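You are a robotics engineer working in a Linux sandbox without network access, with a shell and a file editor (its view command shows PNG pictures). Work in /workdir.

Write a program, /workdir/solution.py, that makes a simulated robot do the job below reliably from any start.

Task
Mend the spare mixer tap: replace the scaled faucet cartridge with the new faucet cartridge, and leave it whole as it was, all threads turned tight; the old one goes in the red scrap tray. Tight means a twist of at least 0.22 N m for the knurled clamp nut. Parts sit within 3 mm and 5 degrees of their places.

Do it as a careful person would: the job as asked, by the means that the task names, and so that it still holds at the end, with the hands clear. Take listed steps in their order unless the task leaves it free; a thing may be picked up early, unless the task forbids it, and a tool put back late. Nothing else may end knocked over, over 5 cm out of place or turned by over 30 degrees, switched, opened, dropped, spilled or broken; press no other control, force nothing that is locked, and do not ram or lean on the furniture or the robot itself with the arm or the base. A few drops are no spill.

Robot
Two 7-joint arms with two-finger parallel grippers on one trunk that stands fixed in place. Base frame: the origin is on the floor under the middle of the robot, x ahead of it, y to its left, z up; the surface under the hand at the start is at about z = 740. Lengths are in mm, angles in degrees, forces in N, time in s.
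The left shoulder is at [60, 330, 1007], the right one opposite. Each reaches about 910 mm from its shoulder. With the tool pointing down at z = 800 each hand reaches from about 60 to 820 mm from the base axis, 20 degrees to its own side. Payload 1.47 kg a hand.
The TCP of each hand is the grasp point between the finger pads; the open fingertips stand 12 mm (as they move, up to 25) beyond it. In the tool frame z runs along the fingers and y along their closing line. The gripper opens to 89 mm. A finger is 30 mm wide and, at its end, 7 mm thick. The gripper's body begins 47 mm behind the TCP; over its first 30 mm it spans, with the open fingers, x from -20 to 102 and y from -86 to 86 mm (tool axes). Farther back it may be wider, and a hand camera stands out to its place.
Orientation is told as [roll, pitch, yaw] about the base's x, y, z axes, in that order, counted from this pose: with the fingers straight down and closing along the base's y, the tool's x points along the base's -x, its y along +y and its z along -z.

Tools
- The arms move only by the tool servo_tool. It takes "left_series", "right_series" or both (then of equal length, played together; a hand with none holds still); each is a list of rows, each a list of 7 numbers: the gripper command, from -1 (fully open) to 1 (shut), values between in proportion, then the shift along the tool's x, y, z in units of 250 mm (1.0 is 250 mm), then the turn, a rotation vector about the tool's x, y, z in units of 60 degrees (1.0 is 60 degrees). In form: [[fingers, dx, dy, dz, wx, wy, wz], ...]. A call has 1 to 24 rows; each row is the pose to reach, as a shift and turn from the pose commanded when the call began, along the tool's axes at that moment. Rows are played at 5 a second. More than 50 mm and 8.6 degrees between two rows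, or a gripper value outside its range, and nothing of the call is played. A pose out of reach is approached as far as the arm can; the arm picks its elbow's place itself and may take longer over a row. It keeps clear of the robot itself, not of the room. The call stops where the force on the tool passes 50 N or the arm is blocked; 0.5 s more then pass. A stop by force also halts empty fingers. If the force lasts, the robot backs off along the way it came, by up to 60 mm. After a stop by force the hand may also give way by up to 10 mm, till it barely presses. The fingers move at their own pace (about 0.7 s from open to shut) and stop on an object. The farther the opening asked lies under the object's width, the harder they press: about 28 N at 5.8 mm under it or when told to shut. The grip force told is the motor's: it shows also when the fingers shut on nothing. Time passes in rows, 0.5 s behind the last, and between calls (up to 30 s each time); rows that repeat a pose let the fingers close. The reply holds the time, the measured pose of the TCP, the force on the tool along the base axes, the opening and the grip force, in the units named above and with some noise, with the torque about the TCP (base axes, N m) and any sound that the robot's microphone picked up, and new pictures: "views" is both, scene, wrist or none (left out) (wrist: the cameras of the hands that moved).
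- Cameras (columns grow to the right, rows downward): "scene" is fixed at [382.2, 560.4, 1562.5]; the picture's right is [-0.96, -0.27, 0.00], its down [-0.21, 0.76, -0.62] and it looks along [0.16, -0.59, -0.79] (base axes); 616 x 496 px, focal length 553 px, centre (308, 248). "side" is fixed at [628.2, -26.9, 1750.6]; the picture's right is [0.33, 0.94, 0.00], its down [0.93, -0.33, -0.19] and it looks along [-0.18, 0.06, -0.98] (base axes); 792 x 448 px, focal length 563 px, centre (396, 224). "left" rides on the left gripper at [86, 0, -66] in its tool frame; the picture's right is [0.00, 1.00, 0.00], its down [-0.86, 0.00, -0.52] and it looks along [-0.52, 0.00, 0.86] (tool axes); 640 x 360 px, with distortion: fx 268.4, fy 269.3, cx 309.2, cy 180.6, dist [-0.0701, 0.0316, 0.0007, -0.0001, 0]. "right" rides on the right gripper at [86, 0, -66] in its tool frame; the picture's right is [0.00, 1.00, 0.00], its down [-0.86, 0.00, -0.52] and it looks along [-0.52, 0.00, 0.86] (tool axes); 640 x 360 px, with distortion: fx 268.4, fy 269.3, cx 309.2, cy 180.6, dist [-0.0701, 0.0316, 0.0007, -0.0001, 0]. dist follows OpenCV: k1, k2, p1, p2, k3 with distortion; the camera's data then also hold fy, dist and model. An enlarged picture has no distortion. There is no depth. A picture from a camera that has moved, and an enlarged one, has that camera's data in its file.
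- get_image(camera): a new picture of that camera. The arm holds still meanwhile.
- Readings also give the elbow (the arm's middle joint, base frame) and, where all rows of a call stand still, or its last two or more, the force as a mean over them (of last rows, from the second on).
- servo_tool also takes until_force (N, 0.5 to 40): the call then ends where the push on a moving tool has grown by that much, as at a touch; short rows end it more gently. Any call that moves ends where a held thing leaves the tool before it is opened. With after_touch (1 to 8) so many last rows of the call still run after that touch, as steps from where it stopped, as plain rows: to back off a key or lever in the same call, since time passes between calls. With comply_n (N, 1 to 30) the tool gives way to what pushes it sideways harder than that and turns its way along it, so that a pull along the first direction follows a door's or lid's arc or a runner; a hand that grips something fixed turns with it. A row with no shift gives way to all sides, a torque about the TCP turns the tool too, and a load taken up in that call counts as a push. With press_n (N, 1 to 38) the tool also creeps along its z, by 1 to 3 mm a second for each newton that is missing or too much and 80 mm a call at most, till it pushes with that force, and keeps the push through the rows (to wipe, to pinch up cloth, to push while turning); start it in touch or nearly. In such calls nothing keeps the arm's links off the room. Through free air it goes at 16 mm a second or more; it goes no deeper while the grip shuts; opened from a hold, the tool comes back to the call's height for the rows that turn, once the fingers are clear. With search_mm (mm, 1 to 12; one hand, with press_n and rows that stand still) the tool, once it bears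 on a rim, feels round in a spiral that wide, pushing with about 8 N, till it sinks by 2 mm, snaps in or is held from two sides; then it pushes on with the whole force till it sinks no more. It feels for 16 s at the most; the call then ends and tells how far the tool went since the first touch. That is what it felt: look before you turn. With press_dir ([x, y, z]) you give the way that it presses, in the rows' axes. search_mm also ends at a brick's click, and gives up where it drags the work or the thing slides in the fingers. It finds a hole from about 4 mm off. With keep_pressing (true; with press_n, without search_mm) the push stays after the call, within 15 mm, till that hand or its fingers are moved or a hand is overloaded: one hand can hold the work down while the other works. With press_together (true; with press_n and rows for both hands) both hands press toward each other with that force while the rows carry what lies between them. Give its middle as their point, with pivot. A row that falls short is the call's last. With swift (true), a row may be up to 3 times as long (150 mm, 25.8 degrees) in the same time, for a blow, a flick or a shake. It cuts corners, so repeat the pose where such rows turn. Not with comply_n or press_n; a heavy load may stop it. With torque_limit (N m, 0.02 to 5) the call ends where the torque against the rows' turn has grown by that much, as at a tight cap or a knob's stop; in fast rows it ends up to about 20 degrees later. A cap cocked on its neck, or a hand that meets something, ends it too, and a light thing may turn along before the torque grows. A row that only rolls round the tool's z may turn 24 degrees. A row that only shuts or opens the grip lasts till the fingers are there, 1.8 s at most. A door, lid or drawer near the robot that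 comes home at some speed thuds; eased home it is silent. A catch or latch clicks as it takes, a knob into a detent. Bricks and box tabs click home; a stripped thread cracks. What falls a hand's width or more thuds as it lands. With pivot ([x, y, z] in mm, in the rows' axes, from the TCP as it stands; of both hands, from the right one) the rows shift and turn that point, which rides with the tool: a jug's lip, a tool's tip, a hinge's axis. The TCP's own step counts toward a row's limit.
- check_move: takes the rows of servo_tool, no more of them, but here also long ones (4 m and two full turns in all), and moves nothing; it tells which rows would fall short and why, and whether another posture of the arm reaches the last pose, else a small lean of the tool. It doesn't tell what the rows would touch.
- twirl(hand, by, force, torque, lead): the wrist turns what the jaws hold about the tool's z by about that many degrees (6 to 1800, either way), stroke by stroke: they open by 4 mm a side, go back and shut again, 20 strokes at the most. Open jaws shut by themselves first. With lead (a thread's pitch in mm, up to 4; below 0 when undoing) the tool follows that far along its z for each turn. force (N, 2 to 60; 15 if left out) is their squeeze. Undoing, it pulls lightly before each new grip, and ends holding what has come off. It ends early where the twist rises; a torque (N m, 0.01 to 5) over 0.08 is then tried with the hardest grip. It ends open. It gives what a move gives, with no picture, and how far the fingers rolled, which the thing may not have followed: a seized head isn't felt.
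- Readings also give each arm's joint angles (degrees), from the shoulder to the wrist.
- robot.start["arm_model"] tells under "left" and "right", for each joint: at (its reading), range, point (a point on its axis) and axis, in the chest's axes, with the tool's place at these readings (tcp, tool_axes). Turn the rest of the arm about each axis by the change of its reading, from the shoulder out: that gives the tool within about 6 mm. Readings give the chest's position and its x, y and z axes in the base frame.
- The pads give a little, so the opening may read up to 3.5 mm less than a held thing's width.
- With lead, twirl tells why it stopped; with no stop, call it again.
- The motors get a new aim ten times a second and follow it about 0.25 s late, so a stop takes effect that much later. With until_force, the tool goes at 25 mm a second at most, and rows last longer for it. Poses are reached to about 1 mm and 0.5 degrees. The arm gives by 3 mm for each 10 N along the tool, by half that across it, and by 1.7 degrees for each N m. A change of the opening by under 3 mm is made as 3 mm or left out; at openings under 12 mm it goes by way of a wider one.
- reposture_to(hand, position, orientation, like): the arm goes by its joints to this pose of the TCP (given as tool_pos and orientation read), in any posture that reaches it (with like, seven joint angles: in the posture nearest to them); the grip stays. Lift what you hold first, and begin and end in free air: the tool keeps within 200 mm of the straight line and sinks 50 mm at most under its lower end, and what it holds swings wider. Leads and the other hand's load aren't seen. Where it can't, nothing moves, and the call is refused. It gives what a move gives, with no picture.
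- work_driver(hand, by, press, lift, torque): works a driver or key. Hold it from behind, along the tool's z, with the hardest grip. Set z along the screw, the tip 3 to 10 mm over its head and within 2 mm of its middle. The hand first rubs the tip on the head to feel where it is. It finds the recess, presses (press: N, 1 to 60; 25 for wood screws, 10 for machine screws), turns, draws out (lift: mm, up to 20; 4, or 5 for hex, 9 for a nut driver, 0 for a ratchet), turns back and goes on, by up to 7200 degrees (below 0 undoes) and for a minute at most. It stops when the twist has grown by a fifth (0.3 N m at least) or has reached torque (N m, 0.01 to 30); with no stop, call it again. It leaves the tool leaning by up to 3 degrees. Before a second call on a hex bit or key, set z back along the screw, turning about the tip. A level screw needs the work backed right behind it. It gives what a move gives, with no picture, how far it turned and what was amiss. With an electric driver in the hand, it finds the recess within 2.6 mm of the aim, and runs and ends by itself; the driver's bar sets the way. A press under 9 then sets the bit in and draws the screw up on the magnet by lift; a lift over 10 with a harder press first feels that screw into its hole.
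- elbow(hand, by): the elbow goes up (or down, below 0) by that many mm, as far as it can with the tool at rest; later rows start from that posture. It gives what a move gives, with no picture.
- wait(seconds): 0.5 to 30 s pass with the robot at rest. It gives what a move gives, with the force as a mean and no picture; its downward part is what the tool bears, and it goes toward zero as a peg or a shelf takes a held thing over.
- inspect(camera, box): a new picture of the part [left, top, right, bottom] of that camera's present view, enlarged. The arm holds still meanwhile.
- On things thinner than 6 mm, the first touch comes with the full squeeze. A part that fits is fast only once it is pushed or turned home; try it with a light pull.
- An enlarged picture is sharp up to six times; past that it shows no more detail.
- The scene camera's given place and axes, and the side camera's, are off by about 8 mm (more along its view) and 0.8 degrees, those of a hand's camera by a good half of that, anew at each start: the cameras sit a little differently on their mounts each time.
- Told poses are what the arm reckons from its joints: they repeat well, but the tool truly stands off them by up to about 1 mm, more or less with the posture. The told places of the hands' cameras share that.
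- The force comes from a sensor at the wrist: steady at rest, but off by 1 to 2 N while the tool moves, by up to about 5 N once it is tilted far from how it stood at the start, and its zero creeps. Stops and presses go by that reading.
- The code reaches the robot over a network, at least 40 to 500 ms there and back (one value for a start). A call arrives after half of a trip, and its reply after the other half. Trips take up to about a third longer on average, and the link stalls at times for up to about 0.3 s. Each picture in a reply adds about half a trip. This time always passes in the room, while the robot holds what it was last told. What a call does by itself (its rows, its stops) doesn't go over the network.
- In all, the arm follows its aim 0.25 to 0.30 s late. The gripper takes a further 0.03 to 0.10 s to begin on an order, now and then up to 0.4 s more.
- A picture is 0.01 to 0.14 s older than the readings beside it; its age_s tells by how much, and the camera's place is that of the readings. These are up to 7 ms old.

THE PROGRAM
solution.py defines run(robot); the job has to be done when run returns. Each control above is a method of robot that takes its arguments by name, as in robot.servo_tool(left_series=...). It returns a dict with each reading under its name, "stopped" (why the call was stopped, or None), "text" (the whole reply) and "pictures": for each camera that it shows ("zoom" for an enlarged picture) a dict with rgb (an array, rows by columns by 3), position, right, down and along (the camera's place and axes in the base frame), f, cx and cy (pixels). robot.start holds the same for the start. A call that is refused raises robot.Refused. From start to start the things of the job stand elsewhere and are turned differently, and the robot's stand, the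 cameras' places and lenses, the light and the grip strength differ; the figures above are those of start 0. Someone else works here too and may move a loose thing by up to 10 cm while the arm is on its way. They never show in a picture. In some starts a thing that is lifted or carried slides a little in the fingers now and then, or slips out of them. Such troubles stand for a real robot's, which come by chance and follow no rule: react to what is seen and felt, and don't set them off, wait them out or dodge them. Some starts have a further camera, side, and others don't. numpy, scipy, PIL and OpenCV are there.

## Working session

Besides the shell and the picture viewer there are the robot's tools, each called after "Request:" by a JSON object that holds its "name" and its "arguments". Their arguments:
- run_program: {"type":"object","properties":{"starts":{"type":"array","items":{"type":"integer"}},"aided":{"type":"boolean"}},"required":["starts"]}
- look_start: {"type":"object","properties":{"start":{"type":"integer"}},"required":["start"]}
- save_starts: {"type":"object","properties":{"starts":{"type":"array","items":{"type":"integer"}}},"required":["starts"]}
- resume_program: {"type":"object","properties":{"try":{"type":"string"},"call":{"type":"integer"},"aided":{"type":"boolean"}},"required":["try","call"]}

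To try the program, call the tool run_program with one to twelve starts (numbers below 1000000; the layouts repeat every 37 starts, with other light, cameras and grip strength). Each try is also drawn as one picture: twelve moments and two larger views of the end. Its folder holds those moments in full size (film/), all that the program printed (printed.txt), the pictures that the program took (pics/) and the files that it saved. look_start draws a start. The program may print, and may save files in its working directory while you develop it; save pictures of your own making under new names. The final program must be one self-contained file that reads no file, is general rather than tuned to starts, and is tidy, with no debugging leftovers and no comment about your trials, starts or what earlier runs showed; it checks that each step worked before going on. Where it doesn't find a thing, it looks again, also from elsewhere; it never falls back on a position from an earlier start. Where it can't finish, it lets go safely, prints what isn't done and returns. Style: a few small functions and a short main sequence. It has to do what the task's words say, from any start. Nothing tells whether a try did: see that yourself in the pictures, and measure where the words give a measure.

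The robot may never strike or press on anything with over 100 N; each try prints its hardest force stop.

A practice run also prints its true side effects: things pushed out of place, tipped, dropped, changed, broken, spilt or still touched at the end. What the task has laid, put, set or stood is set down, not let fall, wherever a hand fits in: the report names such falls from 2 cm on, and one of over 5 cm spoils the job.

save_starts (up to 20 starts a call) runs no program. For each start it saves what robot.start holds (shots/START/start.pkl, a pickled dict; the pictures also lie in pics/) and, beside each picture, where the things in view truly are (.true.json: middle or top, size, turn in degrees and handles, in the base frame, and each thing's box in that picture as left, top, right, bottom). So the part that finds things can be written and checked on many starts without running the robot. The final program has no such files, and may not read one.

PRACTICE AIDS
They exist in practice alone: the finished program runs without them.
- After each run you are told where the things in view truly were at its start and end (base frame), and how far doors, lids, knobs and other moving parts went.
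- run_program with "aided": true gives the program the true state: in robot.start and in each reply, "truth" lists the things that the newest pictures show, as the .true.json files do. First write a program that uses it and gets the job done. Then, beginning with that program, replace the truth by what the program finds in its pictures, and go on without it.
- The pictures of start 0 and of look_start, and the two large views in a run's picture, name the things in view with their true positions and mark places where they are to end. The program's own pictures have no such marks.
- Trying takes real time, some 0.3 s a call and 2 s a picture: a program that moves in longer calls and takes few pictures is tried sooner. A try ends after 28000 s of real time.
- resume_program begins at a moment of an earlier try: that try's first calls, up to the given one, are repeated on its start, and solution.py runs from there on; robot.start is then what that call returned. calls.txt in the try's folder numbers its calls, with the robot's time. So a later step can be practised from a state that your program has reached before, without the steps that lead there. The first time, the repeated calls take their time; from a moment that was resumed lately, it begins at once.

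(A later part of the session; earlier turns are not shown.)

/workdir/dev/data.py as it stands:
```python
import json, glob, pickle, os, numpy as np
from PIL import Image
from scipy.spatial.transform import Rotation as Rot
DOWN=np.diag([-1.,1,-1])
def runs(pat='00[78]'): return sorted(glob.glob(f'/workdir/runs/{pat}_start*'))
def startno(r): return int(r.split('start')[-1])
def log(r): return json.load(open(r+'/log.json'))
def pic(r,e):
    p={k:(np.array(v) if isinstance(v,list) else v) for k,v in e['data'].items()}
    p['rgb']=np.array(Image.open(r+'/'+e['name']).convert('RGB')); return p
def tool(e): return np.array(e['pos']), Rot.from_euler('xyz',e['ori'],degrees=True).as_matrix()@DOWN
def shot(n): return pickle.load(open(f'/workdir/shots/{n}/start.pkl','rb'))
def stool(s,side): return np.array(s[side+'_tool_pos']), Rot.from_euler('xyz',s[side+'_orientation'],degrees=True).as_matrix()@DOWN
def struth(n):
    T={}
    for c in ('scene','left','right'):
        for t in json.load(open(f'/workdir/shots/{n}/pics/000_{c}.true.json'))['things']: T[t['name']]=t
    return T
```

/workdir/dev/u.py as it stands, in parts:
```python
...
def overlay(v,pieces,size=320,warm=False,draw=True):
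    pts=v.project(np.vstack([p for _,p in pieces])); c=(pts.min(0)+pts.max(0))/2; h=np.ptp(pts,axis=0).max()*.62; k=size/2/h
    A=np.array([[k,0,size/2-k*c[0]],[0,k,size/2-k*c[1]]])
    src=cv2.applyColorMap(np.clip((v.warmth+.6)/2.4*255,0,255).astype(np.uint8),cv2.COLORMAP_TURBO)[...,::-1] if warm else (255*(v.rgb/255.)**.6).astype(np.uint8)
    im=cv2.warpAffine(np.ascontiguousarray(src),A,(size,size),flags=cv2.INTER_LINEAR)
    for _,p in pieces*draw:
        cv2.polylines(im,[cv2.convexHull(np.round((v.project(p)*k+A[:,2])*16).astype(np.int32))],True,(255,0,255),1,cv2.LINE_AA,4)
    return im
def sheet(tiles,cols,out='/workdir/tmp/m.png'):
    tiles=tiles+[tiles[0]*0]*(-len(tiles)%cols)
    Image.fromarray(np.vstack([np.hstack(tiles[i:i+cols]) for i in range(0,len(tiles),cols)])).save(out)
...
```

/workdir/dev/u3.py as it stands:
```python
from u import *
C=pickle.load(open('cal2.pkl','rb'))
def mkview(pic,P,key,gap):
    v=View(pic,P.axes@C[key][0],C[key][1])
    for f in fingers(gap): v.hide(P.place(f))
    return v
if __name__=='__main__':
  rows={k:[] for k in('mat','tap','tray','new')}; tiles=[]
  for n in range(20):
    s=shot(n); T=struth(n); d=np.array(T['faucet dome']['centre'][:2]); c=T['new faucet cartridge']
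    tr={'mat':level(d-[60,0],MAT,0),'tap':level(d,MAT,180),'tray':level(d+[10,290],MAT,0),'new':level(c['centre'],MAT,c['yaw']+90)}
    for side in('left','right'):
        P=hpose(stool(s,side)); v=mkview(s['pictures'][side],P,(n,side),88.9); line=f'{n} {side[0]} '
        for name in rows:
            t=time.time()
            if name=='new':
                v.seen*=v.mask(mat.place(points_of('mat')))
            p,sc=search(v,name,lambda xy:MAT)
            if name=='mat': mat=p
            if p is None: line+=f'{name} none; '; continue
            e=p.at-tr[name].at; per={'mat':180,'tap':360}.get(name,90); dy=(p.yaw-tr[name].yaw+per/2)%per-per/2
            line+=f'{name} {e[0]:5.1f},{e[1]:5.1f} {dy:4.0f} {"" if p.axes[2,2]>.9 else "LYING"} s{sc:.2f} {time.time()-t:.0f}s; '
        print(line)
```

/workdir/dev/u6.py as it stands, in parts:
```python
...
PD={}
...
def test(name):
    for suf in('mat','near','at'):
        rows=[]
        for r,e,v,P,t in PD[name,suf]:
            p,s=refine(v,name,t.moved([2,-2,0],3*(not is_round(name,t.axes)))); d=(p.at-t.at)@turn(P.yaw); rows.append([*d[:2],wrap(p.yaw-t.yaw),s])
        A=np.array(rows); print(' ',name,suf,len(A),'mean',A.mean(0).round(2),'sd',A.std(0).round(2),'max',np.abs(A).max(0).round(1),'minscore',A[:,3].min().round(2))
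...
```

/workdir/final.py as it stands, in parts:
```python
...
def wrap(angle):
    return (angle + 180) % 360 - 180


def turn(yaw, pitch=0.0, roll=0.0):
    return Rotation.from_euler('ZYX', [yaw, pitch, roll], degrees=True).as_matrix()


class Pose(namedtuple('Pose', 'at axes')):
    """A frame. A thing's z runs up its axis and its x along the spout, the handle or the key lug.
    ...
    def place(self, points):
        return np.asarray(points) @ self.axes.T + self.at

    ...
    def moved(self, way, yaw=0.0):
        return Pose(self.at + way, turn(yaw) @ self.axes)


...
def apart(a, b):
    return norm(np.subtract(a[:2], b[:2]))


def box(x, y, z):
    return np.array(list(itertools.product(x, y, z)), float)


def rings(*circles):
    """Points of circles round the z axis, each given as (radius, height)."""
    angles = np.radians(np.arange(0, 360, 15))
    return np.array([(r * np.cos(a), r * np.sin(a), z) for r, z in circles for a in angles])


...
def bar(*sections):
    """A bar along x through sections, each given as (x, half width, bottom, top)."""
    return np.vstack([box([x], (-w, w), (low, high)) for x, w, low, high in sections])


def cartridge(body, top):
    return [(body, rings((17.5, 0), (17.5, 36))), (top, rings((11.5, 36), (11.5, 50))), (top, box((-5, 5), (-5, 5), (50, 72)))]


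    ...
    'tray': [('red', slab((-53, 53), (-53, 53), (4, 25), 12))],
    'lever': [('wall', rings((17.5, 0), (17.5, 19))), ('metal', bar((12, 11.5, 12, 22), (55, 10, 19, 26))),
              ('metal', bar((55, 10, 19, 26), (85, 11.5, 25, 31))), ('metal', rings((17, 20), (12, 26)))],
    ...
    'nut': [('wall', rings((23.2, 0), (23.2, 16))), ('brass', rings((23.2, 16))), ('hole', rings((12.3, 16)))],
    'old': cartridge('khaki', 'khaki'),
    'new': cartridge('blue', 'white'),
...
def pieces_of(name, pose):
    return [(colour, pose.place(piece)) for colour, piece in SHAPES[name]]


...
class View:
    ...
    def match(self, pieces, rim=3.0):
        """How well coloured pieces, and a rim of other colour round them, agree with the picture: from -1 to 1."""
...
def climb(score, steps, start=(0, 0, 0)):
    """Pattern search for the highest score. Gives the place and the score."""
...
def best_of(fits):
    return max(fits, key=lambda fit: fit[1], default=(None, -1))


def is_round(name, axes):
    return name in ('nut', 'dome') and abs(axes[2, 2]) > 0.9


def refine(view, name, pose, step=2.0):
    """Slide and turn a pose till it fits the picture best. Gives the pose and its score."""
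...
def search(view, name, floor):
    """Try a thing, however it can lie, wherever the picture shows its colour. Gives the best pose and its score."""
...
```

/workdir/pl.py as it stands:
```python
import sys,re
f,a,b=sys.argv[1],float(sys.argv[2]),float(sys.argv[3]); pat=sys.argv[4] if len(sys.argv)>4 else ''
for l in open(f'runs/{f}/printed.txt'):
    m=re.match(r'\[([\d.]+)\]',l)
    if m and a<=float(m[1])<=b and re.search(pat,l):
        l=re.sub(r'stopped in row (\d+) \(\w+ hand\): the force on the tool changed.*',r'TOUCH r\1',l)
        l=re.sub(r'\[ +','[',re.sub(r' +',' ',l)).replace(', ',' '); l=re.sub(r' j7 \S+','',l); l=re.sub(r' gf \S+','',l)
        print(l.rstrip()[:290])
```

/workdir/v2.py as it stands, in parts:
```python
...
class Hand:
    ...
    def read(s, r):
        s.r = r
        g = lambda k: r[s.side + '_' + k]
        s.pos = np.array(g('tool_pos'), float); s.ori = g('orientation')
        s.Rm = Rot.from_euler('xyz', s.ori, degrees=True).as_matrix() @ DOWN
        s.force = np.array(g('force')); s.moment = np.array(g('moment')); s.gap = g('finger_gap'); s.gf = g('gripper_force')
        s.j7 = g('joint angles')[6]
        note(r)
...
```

View /workdir/start0/pics/000_scene.png

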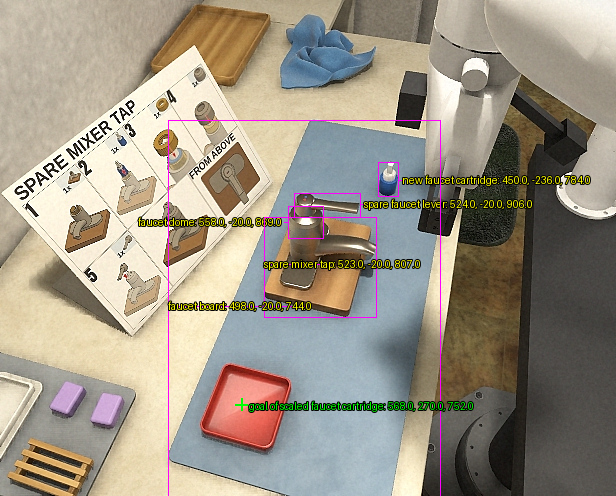

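View /workdir/start0/pics/000_right.png

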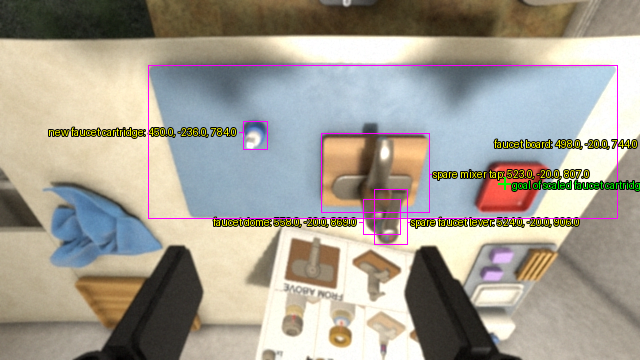

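```bash
cd /workdir/dev && python -c "
from u import *
for n in range(20):
    T=struth(n); d=np.array(T['faucet dome']['centre']); c=np.array(T['new faucet cartridge']['centre'])
    L,R=np.array([60,330]),np.array([60,-330]); tr=d[:2]+[10,290]
    print(n,d,T['spare mixer tap']['yaw'],'new',c,round(T['new faucet cartridge']['yaw']),'| tap L/R %.0f %.0f new L/R %.0f %.0f tray L/R %.0f %.0f'%(apart(d,L),apart(d,R),apart(c,L),apart(c,R),apart(tr,L),apart(tr,R)))
"; cd ..; grep -h " search " runs/008_*/printed.txt | cut -c1-520 | head -20
```

```text
0 [558. -20. 869.] -90.0 new [ 450. -236.  784.] 171 | tap L/R 609 587 new L/R 687 401 tray L/R 512 786
1 [ 558. -170.  869.] -90.0 new [ 576. -382.  784.] 80 | tap L/R 706 523 new L/R 879 519 tray L/R 550 679
2 [ 608. -120.  869.] -90.0 new [ 568. -290.  784.] -109 | tap L/R 709 587 new L/R 802 510 tray L/R 580 749
[143.5] search r [ 559.6 -169.8  909. ] [-0.3, 0.8, -179.7] F[-0.4 -0.2  0.9] M[ 0.03 -0.11  0.01] gap 10.1 gf 28.2 j7 50.1 | new [-0.2  0.4 41. ] yaw 90 tilt 1 the right tool went since the first touch: [1.9, -0.9, -33.8] stopped in row 3 (right hand): it sank and bears again, or is held from two sides; the commanded pose is now the measured one
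[367.3] search r [ 556.3 -171.3  877.3] [0.0, -0.1, 0.1] F[-0.8 -0.8  1.3] M[-0.01 -0.06  0.  ] gap 54.0 gf 28.3 j7 -119.5 | dome [-0.7  0.3  7.3] yaw -90 tilt 0 the right tool went since the first touch: [-0.3, -1.3, -17.0] stopped in row 3 (right hand): it sank and bears again, or is held from two sides; the commanded pose is now the measured one
[284.2] search l [656.1  30.  877.2] [-0.2, -0.9, 0.2] F[ 1.4 -0.5  0.5] M[ 0.03 -0.05 -0.01] gap 54.0 gf 28.0 j7 -142.3 | dome [-0.8  0.   7.2] yaw -90 tilt 1 the left tool went since the first touch: [-1.3, 0.3, 0.3] stopped in row 3 (left hand): it sank and bears again, or is held from two sides; the commanded pose is now the measured one
[407.6] search r [ 607.  -171.8  877.8] [0.1, -0.3, 0.1] F[0.4 0.  0.8] M[0.   0.07 0.  ] gap 54.0 gf 27.1 j7 -125.0 | dome [0.  0.8 7.8] yaw -90 tilt 0 the right tool went since the first touch: [-1.1, -1.3, -16.9] stopped in row 3 (right hand): it sank and bears again, or is held from two sides; the commanded pose is now the measured one
[451.1] search r [ 606.8 -171.6  917.2] [0.5, -0.6, -2.8] F[ 0.2 -0.5  1.3] M[-0.09 -0.03 -0.01] gap 34.8 gf 27.7 j7 -123.7 | lever [33.9 -0.1  9.8] yaw -89 tilt 1 the right tool went since the first touch: [-0.8, -1.3, -9.8] stopped in row 3 (right hand): it sank and bears again, or is held from two sides; the commanded pose is now the measured one
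[321.1] search r [ 557.2 -170.1  917.5] [0.0, -0.4, -0.1] F[ 0.  -0.1  1.1] M[-0.01  0.07  0.03] gap 34.8 gf 27.6 j7 -121.0 | lever [33.3  0.  10.3] yaw -90 tilt 1 the right tool went since the first touch: [-0.5, -0.8, -9.6] stopped in row 3 (right hand): it sank and bears again, or is held from two sides; the commanded pose is now the measured one
[341.8] search r [ 657.9 -170.4  890.6] [0.1, -0.9, -0.1] F[0.2 0.9 1.3] M[-0.17  0.   -0.01] gap 54.3 gf 28.0 j7 -131.8 | dome [ 1.2 -0.6 19.6] yaw -89 tilt 4 the right tool went since the first touch: [0.8, -2.2, -18.7] stopped in row 3 (right hand): it sank and bears again, or is held from two sides; the commanded pose is now the measured one
[352.2] search r [ 607.7 -119.1  917.2] [-0.2, -0.3, -0.3] F[ 0.1 -0.1  0.6] M[-0.05 -0.01  0.  ] gap 34.7 gf 27.9 j7 -123.6 | lever [33.8 -0.  10. ] yaw -90 tilt 0 the right tool went since the first touch: [-0.4, -0.4, -9.6] stopped in row 3 (right hand): it sank and bears again, or is held from two sides; the commanded pose is now the measured one
[374.7] search r [ 607.8 -169.3  916.4] [0.0, -0.4, -0.8] F[-0.4 -0.5  0.4] M[-0.11 -0.02 -0.01] gap 34.8 gf 28.4 j7 -125.5 | lever [32.9 -0.2  9.2] yaw -89 tilt 1 the right tool went since the first touch: [-0.1, 0.0, 0.0] stopped in row 3 (right hand): it sank and bears again, or is held from two sides; the commanded pose is now the measured oneTraceback (most recent call last):
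  File "<string>", line 6, in <module>
    print(n,d,T['spare mixer tap']['yaw'],'new',c,round(T['new faucet cartridge']['yaw']),'| tap L/R %.0f %.0f new L/R %.0f %.0f tray L/R %.0f %.0f'%(apart(d,L),apart(d,R),apart(c,L),apart(c,R),apart(tr,L),apart(tr,R)))
              ~^^^^^^^^^^^^^^^^^^^
KeyError: 'spare mixer tap'
```

```bash
cd /workdir && python pl.py 008_start4 0 60 | cut -c1-230; grep -h "centre" runs/008_*/printed.txt | grep '^\[' | cut -c1-200 | head -20
```

```text
[2.6] park l [279.7 399.6 1019.8] [-0.1 0.0 0.1] F[0.1 0. 0. ] M[0. 0.01 0. ] gap 88.9
[5.2] view r [574.9 -107.4 1010.8] [0.0 0.0 0.0] F[0.1 -0.1 0. ] M[0.02 0. 0. ] gap 88.9
[7.1] view r [639.8 -77.4 958.8] [0.0 0.1 0.1] F[0. -0.1 -0.1] M[0.02 0. 0.01] gap 88.9
[9.3] roll r [640.2 -77.5 959.4] [0.0 0.0 -89.9] F[0.2 -0.2 0.1] M[0.03 0.03 0.01] gap 88.9
[10.6] view r [640.2 -77.5 959.4] [0.0 0.0 -89.9] F[0.1 -0.3 0. ] M[0.04 0.02 0.01] gap 88.9
[12.0] roll r [639.7 -77.2 959. ] [0.1 0.0 179.7] F[0.4 -0.1 -0.2] M[0. 0.04 0. ] gap 88.9
[13.5] view r [653.9 -72.2 948.2] [0.0 -0.1 -180.0] F[0.3 -0.1 0.2] M[0.01 0.05 0. ] gap 88.9
[15.7] roll r [653.7 -72.1 948.5] [0.1 0.1 0.4] F[0.1 -0.3 -0.2] M[0.04 0.01 0. ] gap 88.9
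[17.5] go r [658. -70.3 916.4] [-0.4 0.0 -0.4] F[0.2 -0.3 0.3] M[0.04 0.02 0.01] gap 59.8
[19.2] jaws r [657.8 -70. 916. ] [-0.3 0.0 -0.4] F[0.3 -0.3 0. ] M[0.06 0.03 0. ] gap 34.6
[21.9] pop r [658.7 -70.5 944.7] [-0.3 0.0 -0.4] F[-0.3 -0.1 -1. ] M[0.01 -0.06 0.01] gap 34.6 | lever [33.7 0.3 10.7] yaw -90 tilt 0 heard: pop
[24.6] carry r [532.9 55.1 790.4] [0.1 -20.0 -0.5] F[-0.1 -0.6 -0.8] M[0.07 -0.04 0.03] gap 34.6 | lever [33.5 0.6 10.6] yaw -90 tilt 20
[26.3] touch r [531.1 55.7 776.9] [-0.2 -19.9 -0.3] F[0.4 -0.2 -0.9] M[0.02 0.04 0.01] gap 34.6 | lever [33.8 0.2 7.9] yaw -90 tilt 16 TOUCH r6
[27.3] jaws r [531.1 55.8 777. ] [-0.2 -20.0 -0.3] F[0.2 -0.2 0.2] M[0.03 0.03 0.02] gap 59.5 | lever [34.2 0.1 8.8] yaw -90 tilt 19
[28.5] go r [531. 56.5 846.6] [-0.1 -0.2 0.3] F[0.4 -0.3 -0.4] M[0.06 0.08 0. ] gap 88.9
[30.9] go r [658. -70.6 935.3] [0.0 -0.1 -0.1] F[0.1 0.2 -0.1] M[-0.02 0. 0.01] gap 88.9
[32.8] go r [657.4 -69.8 876.3] [0.1 0.0 0.0] F[0.4 0. 0. ] M[0.01 0.04 0. ] gap 88.9
[34.7] jaws r [657.3 -70.2 876.5] [-0.1 -0.1 0.0] F[0.2 -0.2 -0.1] M[0.01 0.01 0. ] gap 53.9
[36.4] pop r [657.7 -69.7 884.5] [-0.1 -0.1 0.0] F[-0.1 -0.4 -0.5] M[0.05 -0.02 0.01] gap 53.9 | dome [-0.3 -0.3 7.5] yaw -90 tilt 0 heard: pop
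[38.0] go r [657.4 -70.1 938.4] [-0.1 -0.1 0.0] F[0.2 -0.5 -0.3] M[0.08 0.03 0. ] gap 53.9 | dome [-0.6 0.1 7.4] yaw -90 tilt 0
[41.5] carry r [487.6 154.2 783.4] [-0.2 0.0 0.0] F[0.1 -0.5 -0.9] M[0.07 0.01 0.01] gap 53.9 | dome [-0.4 0.8 8.4] yaw -90 tilt 0
[43.1] touch r [488.8 155.2 772.2] [-0.1 0.0 0.0] F[0.3 0. 0.1] M[0.02 0.01 0.01] gap 53.9 | dome [-0.2 0.8 8.2] yaw -90 tilt 0 TOUCH r5
[44.1] jaws r [487.7 155.1 772.2] [-0.1 0.0 0.0] F[0.4 -0.2 -0.1] M[0.03 0.05 0.01] gap 80.5 | dome [-1.3 0.9 8.2] yaw -90 tilt 0
[47.9] go r [658.5 -68.8 930.1] [0.2 0.1 0.0] F[0. -0.6 0. ] M[0.1 0. 0.01] gap 88.9
[50.5] go r [658.6 -69.8 879.4] [0.2 0.1 0.0] F[0. 0. -0.1] M[0. 0. 0.] gap 59.8
[53.7] roll r [658.8 -70. 878.9] [-0.2 -0.2 59.8] F[-0.1 -0.1 -0.1] M[0.01 -0.03 0.01] gap 59.8
[55.4] jaws r [658.7 -69.6 878.8] [-0.1 -0.1 60.0] F[-0.3 0.5 1.2] M[0.03 0.37 0.08] gap 47.2
[58.6] undo r [659. -70.2 880.3] [0.0 -0.3 0.1] F[3.4 0.6 0.1] M[-0.09 0.03 0.02] gap 47.2 | nut [1.1 0.2 15.3] yaw -150 tilt 0
[59.6] jaws r [658.5 -70.1 880.5] [0.0 -0.2 0.1] F[0.1 -0.3 0. ] M[0.05 0. 0. ] gap 59.8 | nut [0.6 0.1 15.5] yaw -150 tilt 0
[46.0] centre r [659.4 -70.1 876.8] [0.1, -0.1, -0.1] F[1.4 2.4 1.1] M[-0.04  0.06 -0.03] gap 54.0 gf 27.3 j7 -168.2 | dome [1.4 0.1 7.8] yaw -90 tilt 0
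```

```bash
cd /workdir/dev && python -c "
from u import *
for n in range(20):
    T=struth(n); d=np.array(T['faucet dome']['centre']); c=np.array(T['new faucet cartridge']['centre'])
    L,R=np.array([60,330]),np.array([60,-330]); tr=d[:2]+[10,290]
    print(n,d,'new',c,round(T['new faucet cartridge']['yaw']),'| tap L/R %.0f %.0f new L/R %.0f %.0f tray L/R %.0f %.0f'%(apart(d,L),apart(d,R),apart(c,L),apart(c,R),apart(tr,L),apart(tr,R)))
"; cd ..; python pl.py 008_start4 60 400 | cut -c1-200 | grep -E "pull|relax|screw|tighten|press|feel|seat|insert" | head -60
```

```text
0 [558. -20. 869.] new [ 450. -236.  784.] 171 | tap L/R 609 587 new L/R 687 401 tray L/R 512 786
1 [ 558. -170.  869.] new [ 576. -382.  784.] 80 | tap L/R 706 523 new L/R 879 519 tray L/R 550 679
2 [ 608. -120.  869.] new [ 568. -290.  784.] -109 | tap L/R 709 587 new L/R 802 510 tray L/R 580 749
3 [ 658. -170.  869.] new [ 541. -392.  784.] 2 | tap L/R 779 619 new L/R 868 485 tray L/R 643 756
4 [658. -70. 869.] new [ 576. -243.  784.] 130 | tap L/R 719 652 new L/R 771 523 tray L/R 618 820
5 [ 608. -120.  869.] new [ 622. -323.  784.] 134 | tap L/R 709 587 new L/R 862 562 tray L/R 580 749
6 [658.  30. 869.] new [ 714. -163.  784.] 117 | tap L/R 669 698 new L/R 819 675 tray L/R 608 890
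7 [ 608. -120.  869.] new [ 497. -329.  784.] -36 | tap L/R 709 587 new L/R 791 437 tray L/R 580 749
8 [608. -20. 869.] new [ 520. -196.  784.] 6 | tap L/R 650 630 new L/R 699 479 tray L/R 561 819
9 [ 608. -170.  869.] new [ 581. -323.  784.] 101 | tap L/R 742 571 new L/R 835 521 tray L/R 596 717
10 [658.  30. 869.] new [ 538. -146.  784.] 1 | tap L/R 669 698 new L/R 675 512 tray L/R 608 890
11 [ 608. -170.  869.] new [ 537. -379.  784.] 18 | tap L/R 742 571 new L/R 855 480 tray L/R 596 717
12 [ 558. -170.  869.] new [ 605. -345.  784.] 24 | tap L/R 706 523 new L/R 868 545 tray L/R 550 679
13 [ 708. -120.  869.] new [ 710. -271.  784.] -151 | tap L/R 789 681 new L/R 885 653 tray L/R 677 826
14 [658. -70. 869.] new [ 653. -223.  784.] 9 | tap L/R 719 652 new L/R 811 603 tray L/R 618 820
15 [558. -70. 869.] new [ 460. -327.  784.] 3 | tap L/R 639 562 new L/R 769 400 tray L/R 520 749
16 [ 608. -120.  869.] new [ 640. -341.  784.] 52 | tap L/R 709 587 new L/R 887 580 tray L/R 580 749
17 [608.  30. 869.] new [ 668. -120.  784.] 22 | tap L/R 625 656 new L/R 756 643 tray L/R 558 857
18 [ 658. -170.  869.] new [ 728. -337.  784.] -179 | tap L/R 779 619 new L/R 944 668 tray L/R 643 756
19 [658.  30. 869.] new [ 602. -176.  784.] -140 | tap L/R 669 698 new L/R 741 563 tray L/R 608 890
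[87.4] pull r [658.1 -70.3 887.4] [0.2 0.1 -0.2] F[-0.1 -0.2 -0.6] M[0.03 -0.02 0. ] gap 47.2 | nut [0.1 0.2 15.4] yaw 30 tilt 0
[170.0] insert r [658.1 -69.2 908.6] [0.0 -0.1 90.2] F[-1. 0. 3.8] M[0.03 0.05 0. ] gap 10.1 | new [0.9 -0.9 40.6] yaw 180 tilt 0
[194.2] seat r [658.5 -69.8 884.1] [0.2 -0.1 0.1] F[0.6 -0.4 0.7] M[0.07 0.01 -0.04] gap 47.2 | nut [0.5 -0.3 16.1] yaw 30 tilt 0 TOUCH r9
[197.8] screw r [658.2 -69.3 882.5] [0.0 -0.1 59.7] F[2.7 0.1 2.4] M[0.06 0.09 0.01] gap 47.2 | nut [0.7 -0.2 15.5] yaw 30 tilt 0
[208.1] screw r [658. -69.8 881.5] [0.1 -0.2 59.8] F[1.4 0.1 0. ] M[0.14 -0.01 0.01] gap 47.2 | nut [0.2 -0.1 16.5] yaw 90 tilt 0
[218.1] screw r [658.3 -69.5 880.1] [0.0 -0.3 59.9] F[2.1 0.9 -0.2] M[0.14 -0.09 0.03] gap 47.2 | nut [0.7 0. 16.1] yaw 150 tilt 0
[230.1] screw r [658.6 -69.4 880.3] [-0.1 -0.3 -150.2] F[1. -0.8 -0.2] M[0.49 0.06 -0.04] gap 47.2 | nut [-0.7 0.3 16.3] yaw -150 tilt 0
[232.1] screw r [658.6 -69.5 880. ] [0.1 -0.2 173.0] F[1.4 0.8 -0.2] M[0.06 -0.18 0.04] gap 47.2 | nut [-0.5 0.5 17. ] yaw -150 tilt 0 stopped in row 8 (right hand): the torque grew by the amount aske
[233.0] screw r [658.6 -69.5 879.9] [0.1 -0.2 171.4] F[0.5 0.1 0. ] M[0.27 -0.24 0.01] gap 47.2 | nut [-0.5 0.6 16.9] yaw -149 tilt 0 stopped in row 2 (right hand): the torque grew by the amount asked
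[233.9] screw r [658.6 -69.5 879.9] [0.1 -0.2 169.7] F[-0.8 -0.8 1.2] M[-0.17 0.19 -0.24] gap 47.2 | nut [-0.4 0.6 16.9] yaw -150 tilt 0 stopped in row 2 (right hand): the torque grew by the amount as
[234.8] screw r [658.6 -69.5 879.8] [0.1 -0.2 168.2] F[-1.7 -2.9 1.3] M[0.53 0.01 -0.27] gap 47.2 | nut [-0.4 0.6 16.8] yaw -150 tilt 0 stopped in row 2 (right hand): the torque grew by the amount ask
[235.8] screw r [658.6 -69.6 879.8] [0.1 -0.2 167.1] F[-1.7 -1.7 1.9] M[0.1 0.13 -0.36] gap 47.2 | nut [-0.4 0.5 16.8] yaw -150 tilt 0 stopped in row 2 (right hand): the torque grew by the amount aske
[236.7] screw r [658.7 -69.9 879.4] [0.0 -0.2 166.0] F[1. 1.1 0.1] M[0.12 -0.14 -0.17] gap 47.2 | nut [-0.6 0.3 16.4] yaw -150 tilt 0 stopped in row 2 (right hand): the torque grew by the amount asked
[237.6] screw r [658.7 -69.9 879.4] [0.0 -0.1 164.8] F[-1.8 -1.1 1.6] M[0.04 0.1 -0.48] gap 47.2 | nut [-0.6 0.3 16.4] yaw -150 tilt 0 stopped in row 2 (right hand): the torque grew by the amount aske
[238.5] screw r [658.7 -69.9 879.3] [0.0 -0.1 163.6] F[0.3 0.4 0.1] M[0.3 -0.24 -0.3 ] gap 47.2 | nut [-0.6 0.3 16.3] yaw -150 tilt 0 stopped in row 2 (right hand): the torque grew by the amount asked
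[239.4] screw r [658.9 -70. 879.3] [0.0 -0.1 162.8] F[1.8 1.1 0. ] M[-0.21 0.16 -0.47] gap 47.2 | nut [-0.8 0.3 16.3] yaw -151 tilt 0 stopped in row 2 (right hand): the torque grew by the amount asked
[240.3] screw r [659.1 -70. 879.5] [0.0 0.0 161.5] F[1. -0.3 0.5] M[0.19 -0.02 -0.72] gap 47.6 | nut [-1. 0.3 16.5] yaw -152 tilt 0 stopped in row 2 (right hand): the torque grew by the amount asked; 
[241.2] screw r [658.1 -69.5 879.3] [-0.1 0.1 159.9] F[0.1 -0.9 0. ] M[0.53 -0.25 0.11] gap 47.2 | nut [0. 0.5 16.3] yaw -150 tilt 0 stopped in row 2 (right hand): the torque grew by the amount asked;
[242.6] tighten r [658. -69.4 879.2] [0.0 0.0 159.1] F[2. 0.2 -0.1] M[-0.19 0.18 0.71] gap 47.6 | nut [0.2 0.6 16.2] yaw -149 tilt 0
[263.5] seat r [658.4 -70. 877.8] [0.0 -0.1 0.2] F[-0.4 0.1 0.4] M[0.03 -0.03 0. ] gap 53.9 | dome [0.4 0. 7.8] yaw -90 tilt 0 TOUCH r10
[265.5] press r [658.5 -69.6 877.6] [0.1 -0.4 0.2] F[-2.2 -0.8 12.1] M[-0.05 0.07 -0.01] gap 53.9 | dome [-0.4 -0.4 7.6] yaw -90 tilt 0
[267.5] press r [658.6 -69.5 877.4] [0.2 -0.6 0.2] F[-4.8 -2.7 17.5] M[-0.02 0.08 0. ] gap 53.9 | dome [-0.3 0.5 8.4] yaw -90 tilt 1
[269.5] press r [659.3 -69.5 873.1] [-0.1 -0.6 0.1] F[-8.1 -6.2 24.3] M[-0.11 0.19 -0.02] gap 53.9 | dome [1.3 -0.5 4.1] yaw -90 tilt 0 heard: snap
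[275.8] feel r [658.4 -69.1 909.9] [-0.3 -0.2 0.0] F[-0.4 -0.5 0.9] M[0.04 -0.01 0. ] gap 28.0 TOUCH r5
[279.2] press r [660.1 -69.2 909.6] [-0.1 -0.8 -0.3] F[-5.7 -5.4 30.2] M[-0.26 0.29 0.02] gap 27.3
[295.9] seat r [657.7 -68.8 917.1] [-0.4 -0.1 -0.3] F[-0.5 -3.5 0.9] M[0.03 -0.05 0. ] gap 34.6 | lever [32.7 -0.3 10. ] yaw -90 tilt 1 TOUCH r9
[297.9] press r [657.7 -68.6 916.8] [-0.4 -0.5 -0.4] F[-1.7 -5.9 11.1] M[-0.02 -0.01 0. ] gap 34.6 | lever [32.8 0.4 9.5] yaw -90 tilt 0
[299.9] press r [657.9 -68.4 916.3] [-0.3 -0.6 -0.4] F[-4.1 -7.3 16.3] M[-0.07 0.01 0. ] gap 34.6 | lever [33. 0.2 9. ] yaw -90 tilt 0
[301.9] press r [659.3 -69.1 908.4] [0.2 -0.9 -0.2] F[-2.4 -6.5 18.3] M[-0.05 0. -0.01] gap 34.3 | lever [34.3 -0. 1.9] yaw -90 tilt 0 heard: snap
[309.1] feel r [659.2 -69.8 941.1] [0.0 0.3 0.1] F[-0.1 -0.8 0.8] M[0.06 -0.03 0. ] gap 2.8 TOUCH r6
[312.5] press r [659.8 -68.7 940.6] [0.2 -0.7 0.0] F[-6.4 -5.1 29.5] M[-0.01 0.39 0.04] gap 0.0
```

```bash
cd /workdir
cd dev && cat > u8.py <<'EOF'
from u6 import *
SHAPES['lever']=[('wall', rings((17.5, 0), (17.5, 19))), ('metal', bar((10, 10, 12, 22), (53, 8.5, 19, 26))),('metal', bar((53, 8.5, 19, 26), (83, 10, 25, 31))), ('metal', rings((15, 20), (12, 26))-[1.5,0,0])]
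test('lever')
SHAPES['lever']=[('wall', rings((17.5, 0), (15, 19))), ('metal', bar((10, 10, 12, 22), (53, 8.5, 19, 26))),('metal', bar((53, 8.5, 19, 26), (83, 10, 25, 31))), ('metal', rings((15, 20), (12, 26))-[2,0,0])]
test('lever')
SHAPES['dome']=[('wall', rings((27, 0), (27, 16))), ('metal', rings((27, 17), (24.5, 27), (15, 33))), ('hole', rings((11.5, 33)))]
test('dome')
SHAPES['nut']=[('wall', rings((23.2, 0), (23.2, 14))), ('brass', rings((23.2, 14),(23.2,16))), ('hole', rings((10.5, 15.5)))]
test('nut')
SHAPES['nut']=[('brass', rings((23.2, 14),(23.2,16))), ('hole', rings((10.5, 15.5)))]
test('nut')
for name in('new','old'):
  for suf in('mat','near','at'):
    rows=[]
    for r,e,v,P,t in PD[name,suf]:
        p,s=best_of(refine(v,name,t.moved([2,-2,0],a+11)) for a in (0,30,60)); d=(p.at-t.at)@turn(P.yaw); rows.append([*d[:2],(p.yaw-t.yaw+45)%90-45,s])
    A=np.array(rows); print(' ',name,suf,len(A),'mean',A.mean(0).round(2),'sd',A.std(0).round(2),'max',np.abs(A).max(0).round(1),'minscore',A[:,3].min().round(2), A[:,2].round(0))
tiles=[]
for name in ('new','old'):
  for suf in ('near','at'):
    for r,e,v,P,t in PD[name,suf][:6]:
        tiles+=[overlay(v,pieces_of(name,t),220,draw=False)]
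sheet(tiles,6)
EOF
time python u8.py
```

```text
  lever mat 9 mean [ 0.36  0.07 -0.17  0.83] sd [1.51 0.76 0.42 0.02] max [3.3 1.8 1.  0.8] minscore 0.78
  lever near 9 mean [ 0.37  0.54 -0.69  0.82] sd [1.63 0.79 0.48 0.01] max [3.6 1.8 1.5 0.8] minscore 0.79
  lever at 9 mean [-0.39  0.67 -0.78  0.78] sd [1.72 0.79 0.63 0.02] max [3.4 1.8 2.  0.8] minscore 0.72
  lever mat 9 mean [ 0.22  0.29 -0.33  0.86] sd [1.58 0.83 0.42 0.02] max [3.3 2.1 1.  0.9] minscore 0.83
  lever near 9 mean [ 0.66  0.25 -0.44  0.85] sd [1.71 0.8  0.54 0.01] max [3.6 1.8 1.5 0.9] minscore 0.82
  lever at 9 mean [-0.38  0.28 -0.5   0.8 ] sd [1.72 0.61 0.59 0.03] max [3.4 1.5 2.  0.8] minscore 0.73
  dome mat 9 mean [-1.26  0.11  0.    0.74] sd [1.16 0.66 0.   0.02] max [2.4 1.4 0.  0.8] minscore 0.7
  dome near 9 mean [-1.37 -0.02  0.    0.71] sd [1.21 0.6  0.   0.02] max [2.6 1.4 0.  0.7] minscore 0.68
  dome at 9 mean [-0.68 -0.21  0.    0.61] sd [1.38 0.59 0.   0.02] max [2.4 1.4 0.  0.6] minscore 0.57
  nut mat 13 mean [1.2  0.1  0.   0.67] sd [2.32 0.97 0.   0.14] max [7.3 2.3 0.  0.8] minscore 0.21
  nut near 11 mean [1.33 0.12 0.   0.62] sd [1.51 0.73 0.   0.06] max [4.3 1.3 0.  0.7] minscore 0.54
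  nut at 11 mean [2.59 0.02 0.   0.57] sd [1.64 0.66 0.   0.05] max [5.9 1.4 0.  0.7] minscore 0.5
  nut mat 13 mean [1.22 0.08 0.   0.77] sd [2.28 0.95 0.   0.16] max [7.4 2.3 0.  0.9] minscore 0.24
  nut near 11 mean [1.33 0.07 0.   0.71] sd [1.49 0.62 0.   0.07] max [4.4 1.  0.  0.8] minscore 0.62
  nut at 11 mean [2.66 0.06 0.   0.65] sd [1.72 0.61 0.   0.07] max [6.1 1.2 0.  0.8] minscore 0.55
  new mat 20 mean [-0.41 -0.35  3.51  0.68] sd [ 1.67  1.37 12.17  0.12] max [ 3.3  3.  43.3  0.8] minscore 0.27 [  3.   1.   1.   3.   7. -12.  -2.  -7.  18.  -4.  11.  -9.  19.  -4.
  -4.  -0.  -3.  -2.  12.  43.]
  new near 11 mean [-0.4  -0.16  2.09  0.72] sd [1.61 1.37 6.92 0.08] max [ 2.6  2.5 12.7  0.8] minscore 0.54 [ -4.   5.   6. -12.   6.   2.  13.   8.   6.   1.  -7.]
  new at 11 mean [ 0.13 -0.28  0.57  0.68] sd [1.68 1.4  2.94 0.16] max [3.  2.8 8.3 0.8] minscore 0.32 [-3. -1. -1. -1.  2.  2.  1.  8. -2. -1.  2.]
  old mat 12 mean [ 0.04 -1.38 -2.92  0.91] sd [2.06 1.1  8.31 0.02] max [ 3.7  3.5 14.8  0.9] minscore 0.88 [-14.  -2.  -9.  -9.  -0.  -1.  -8.  10.   1.  -5.  15. -12.]
  old near 6 mean [ 1.88 -0.83  0.83  0.92] sd [1.25 0.7  0.75 0.01] max [3.6 2.1 2.  0.9] minscore 0.91 [ 1. -0.  1.  1.  0.  2.]
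  old at 6 mean [ 2.31 -0.83  0.21  0.86] sd [1.31 0.69 3.54 0.01] max [4.9 2.  5.2 0.9] minscore 0.84 [-2. -3. -1.  5. -3.  5.]
real	0m18.058s
user	0m15.337s
sys	0m2.549s
```

View /workdir/tmp/m.png

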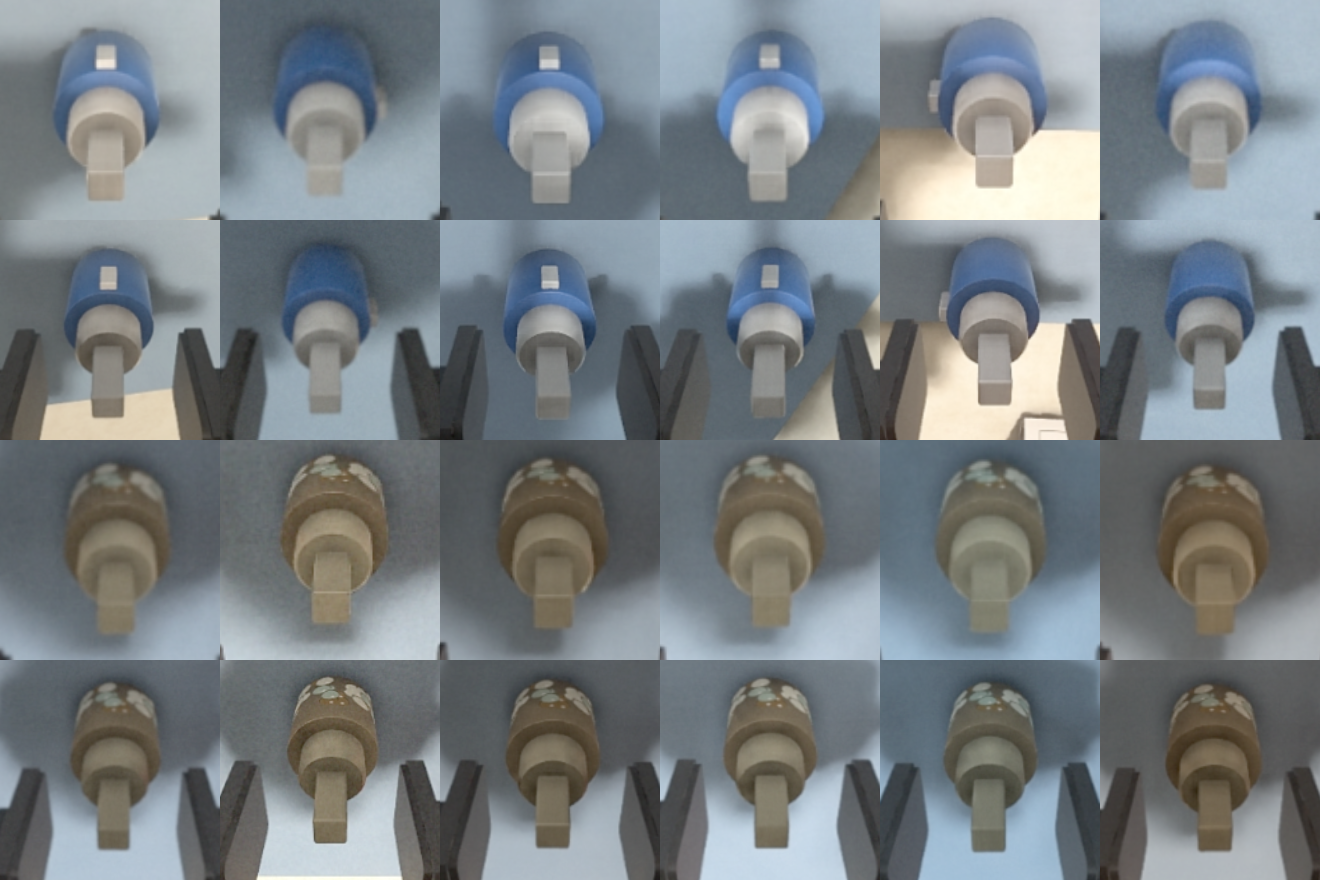

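```bash
cd /workdir && python - <<'EOF'
s=open('final.py').read()
a=s.index("    'lever': [('wall'"); b=s.index("    'old': cartridge(")
s=s[:a]+"""    'lever': [('wall', rings((17.5, 0), (15, 19))), ('metal', bar((10, 10, 12, 22), (53, 8.5, 19, 26))),
              ('metal', bar((53, 8.5, 19, 26), (83, 10, 25, 31))), ('metal', rings((15, 20), (12, 26)) - [2, 0, 0])],
    'dome': [('wall', rings((27, 0), (27, 16))), ('metal', rings((27, 17), (24.5, 27), (15, 33))), ('hole', rings((11.5, 33)))],
    'nut': [('wall', rings((23.2, 0), (23.2, 14))), ('brass', rings((23.2, 14), (23.2, 16))), ('hole', rings((10.5, 15.5)))],
"""+s[b:]
s=s.replace("name in ('nut', 'dome') and abs","name in ('nut', 'dome', 'new') and abs")
open('final.py','w').write(s)
EOF
cd dev && cat > u9.py <<'EOF'
from u6 import *
import final
def lug(v,P,p,L):
    out=[]
    cam=np.degrees(np.arctan2(*(v.origin-p.at)[1::-1]))
    for a in range(-56,57,2):
        q=Pose(p.at,turn(cam+a)); out.append((q,v.match([('white',q.place(L))],2)))
    return best_of(out),cam
for L in (box((17,20),(-2.5,2.5),(20,30)),box((17.5,21),(-3,3),(18,30)),box((17.5,21),(-3,3),(20,28)),box((17.5,21),(-3,3),(16,26))):
  vis=[];inv=[]
  for suf in('mat','near'):
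    for r,e,v,P,t in PD['new',suf]:
        p,s=refine(v,'new',t.moved([2,-2,0],30))
        (q,sc),cam=lug(v,P,p,L); rel=wrap(t.yaw-cam)
        (vis if abs(rel)<56 else inv).append((round(rel),round(wrap(q.yaw-t.yaw)),round(sc,2)))
  print(vis); print('   ',sorted(inv,key=lambda x:-x[2])[:8])
EOF
python u9.py
```

```text
[(13, 1, 0.81), (23, 3, 0.77), (40, 6, 0.64), (25, 1, 0.68), (3, 1, 0.77), (9, -1, 0.8), (11, 1, 0.6), (3, -1, 0.68), (-2, 0, 0.68), (3, -1, 0.73)]
    [(131, -85, 0.4), (-177, 123, 0.34), (-107, 51, 0.34), (178, -122, 0.33), (101, -153, 0.33), (84, -134, 0.31), (111, -55, 0.31), (161, -159, 0.3)]
[(13, -1, 0.63), (23, 5, 0.51), (40, 4, 0.47), (25, 1, 0.43), (3, -1, 0.54), (9, -3, 0.61), (11, -1, 0.38), (3, -1, 0.45), (-2, 2, 0.49), (3, -1, 0.47)]
    [(131, -85, 0.27), (111, -57, 0.26), (178, -122, 0.25), (-107, 51, 0.25), (-177, 125, 0.24), (84, -134, 0.23), (101, -61, 0.22), (89, -145, 0.21)]
[(13, 1, 0.66), (23, 5, 0.51), (40, 6, 0.48), (25, 1, 0.41), (3, 1, 0.47), (9, -1, 0.64), (11, 1, 0.32), (3, 1, 0.34), (-2, 2, 0.37), (3, -1, 0.49)]
    [(-107, 55, 0.3), (-177, 127, 0.29), (178, -136, 0.29), (131, -83, 0.29), (84, -132, 0.28), (92, -48, 0.27), (161, -133, 0.26), (101, -49, 0.26)]
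[(13, 3, 0.58), (23, 5, 0.44), (40, 4, 0.23), (25, 1, 0.28), (3, 1, 0.46), (9, 1, 0.56), (11, 1, 0.21), (3, 1, 0.2), (-2, 2, 0.25), (3, -1, 0.3)]
    [(-107, 53, 0.29), (131, -77, 0.29), (-177, 121, 0.27), (84, -140, 0.26), (178, -124, 0.26), (101, -157, 0.26), (111, -65, 0.25), (-87, 31, 0.24)]
```

```bash
cd /workdir/dev && cat > u9.py <<'EOF'
from u6 import *
import final
def lug(v,P,p,L):
    out=[]
    cam=np.degrees(np.arctan2(*(v.origin-p.at)[1::-1]))
    for a in range(-56,57,1):
        q=Pose(p.at,turn(cam+a)); out.append((q,v.match([('white',q.place(L))],2)))
    return best_of(out),cam
D=[]
for suf in('mat','near','at'):
    for r,e,v,P,t in PD['new',suf]:
        p,s=refine(v,'new',t.moved([2,-2,0],30)); D.append((v,P,p,t))
V=[d for d in D if abs(wrap(d[3].yaw-np.degrees(np.arctan2(*(d[0].origin-d[2].at)[1::-1]))))<56]
def sc(q):
    L=box((17,q[0]),(-2.5,2.5),(q[1],q[2])); return np.mean([max(v.match([('white',Pose(p.at,turn(t.yaw+a)).place(L))],2) for a in(-2,-1,0,1,2)) for v,P,p,t in V])
for z in (20,24,28):
    print(climb(sc,[1,1,1],[20+(z-20)/3,z,z+10]))
for L in (box((17,20),(-2.5,2.5),(20,30)),box((17,21.5),(-2.5,2.5),(24,32)),box((17,22),(-2.5,2.5),(26,34))):
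    vis=[];inv=[]
    for v,P,p,t in D:
        (q,s),cam=lug(v,P,p,L); rel=wrap(t.yaw-cam)
        (vis if abs(rel)<56 else inv).append((round(rel),round(wrap(q.yaw-t.yaw)),round(s,2)))
    print(vis); print('   ',sorted(inv,key=lambda x:-x[2])[:8])
EOF
python u9.py
```

```text
(array([19.625  , 22.96875, 31.21875]), np.float64(0.8150151993450744))
(array([19.95833333, 23.75      , 31.21875   ]), np.float64(0.8162408118632336))
(array([20.01041667, 24.59375   , 31.21875   ]), np.float64(0.8066937464586013))
[(13, 1, 0.81), (23, 3, 0.77), (40, 6, 0.64), (25, 0, 0.69), (3, 1, 0.77), (9, -1, 0.8), (11, 1, 0.6), (3, -1, 0.68), (-2, -1, 0.69), (3, 0, 0.77), (2, 0, 0.64), (-2, -1, 0.58), (2, 1, 0.59)]
    [(131, -85, 0.4), (-177, 123, 0.34), (-107, 162, 0.34), (178, -122, 0.33), (101, -153, 0.33), (84, -39, 0.32), (111, -60, 0.31), (161, -159, 0.3)]
[(13, 1, 0.67), (23, 2, 0.67), (40, 2, 0.54), (25, 0, 0.63), (3, -1, 0.61), (9, -1, 0.68), (11, -1, 0.59), (3, -1, 0.66), (-2, 1, 0.72), (3, 0, 0.73), (2, 0, 0.82), (-2, -1, 0.78), (2, 1, 0.82)]
    [(131, 177, 0.27), (-107, 56, 0.26), (-177, 138, 0.25), (178, -137, 0.25), (161, -159, 0.25), (84, -134, 0.24), (-73, 66, 0.22), (89, -33, 0.22)]
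[(13, 1, 0.61), (23, 2, 0.64), (40, -2, 0.5), (25, -1, 0.59), (3, -1, 0.59), (9, -2, 0.62), (11, -1, 0.57), (3, -1, 0.65), (-2, 1, 0.71), (3, 0, 0.7), (2, 0, 0.82), (-2, -1, 0.82), (2, 1, 0.82)]
    [(131, -86, 0.25), (-107, 151, 0.22), (90, -92, 0.22), (84, -33, 0.21), (-87, 39, 0.21), (-177, -155, 0.21), (-73, 66, 0.21), (178, -122, 0.21)]
```

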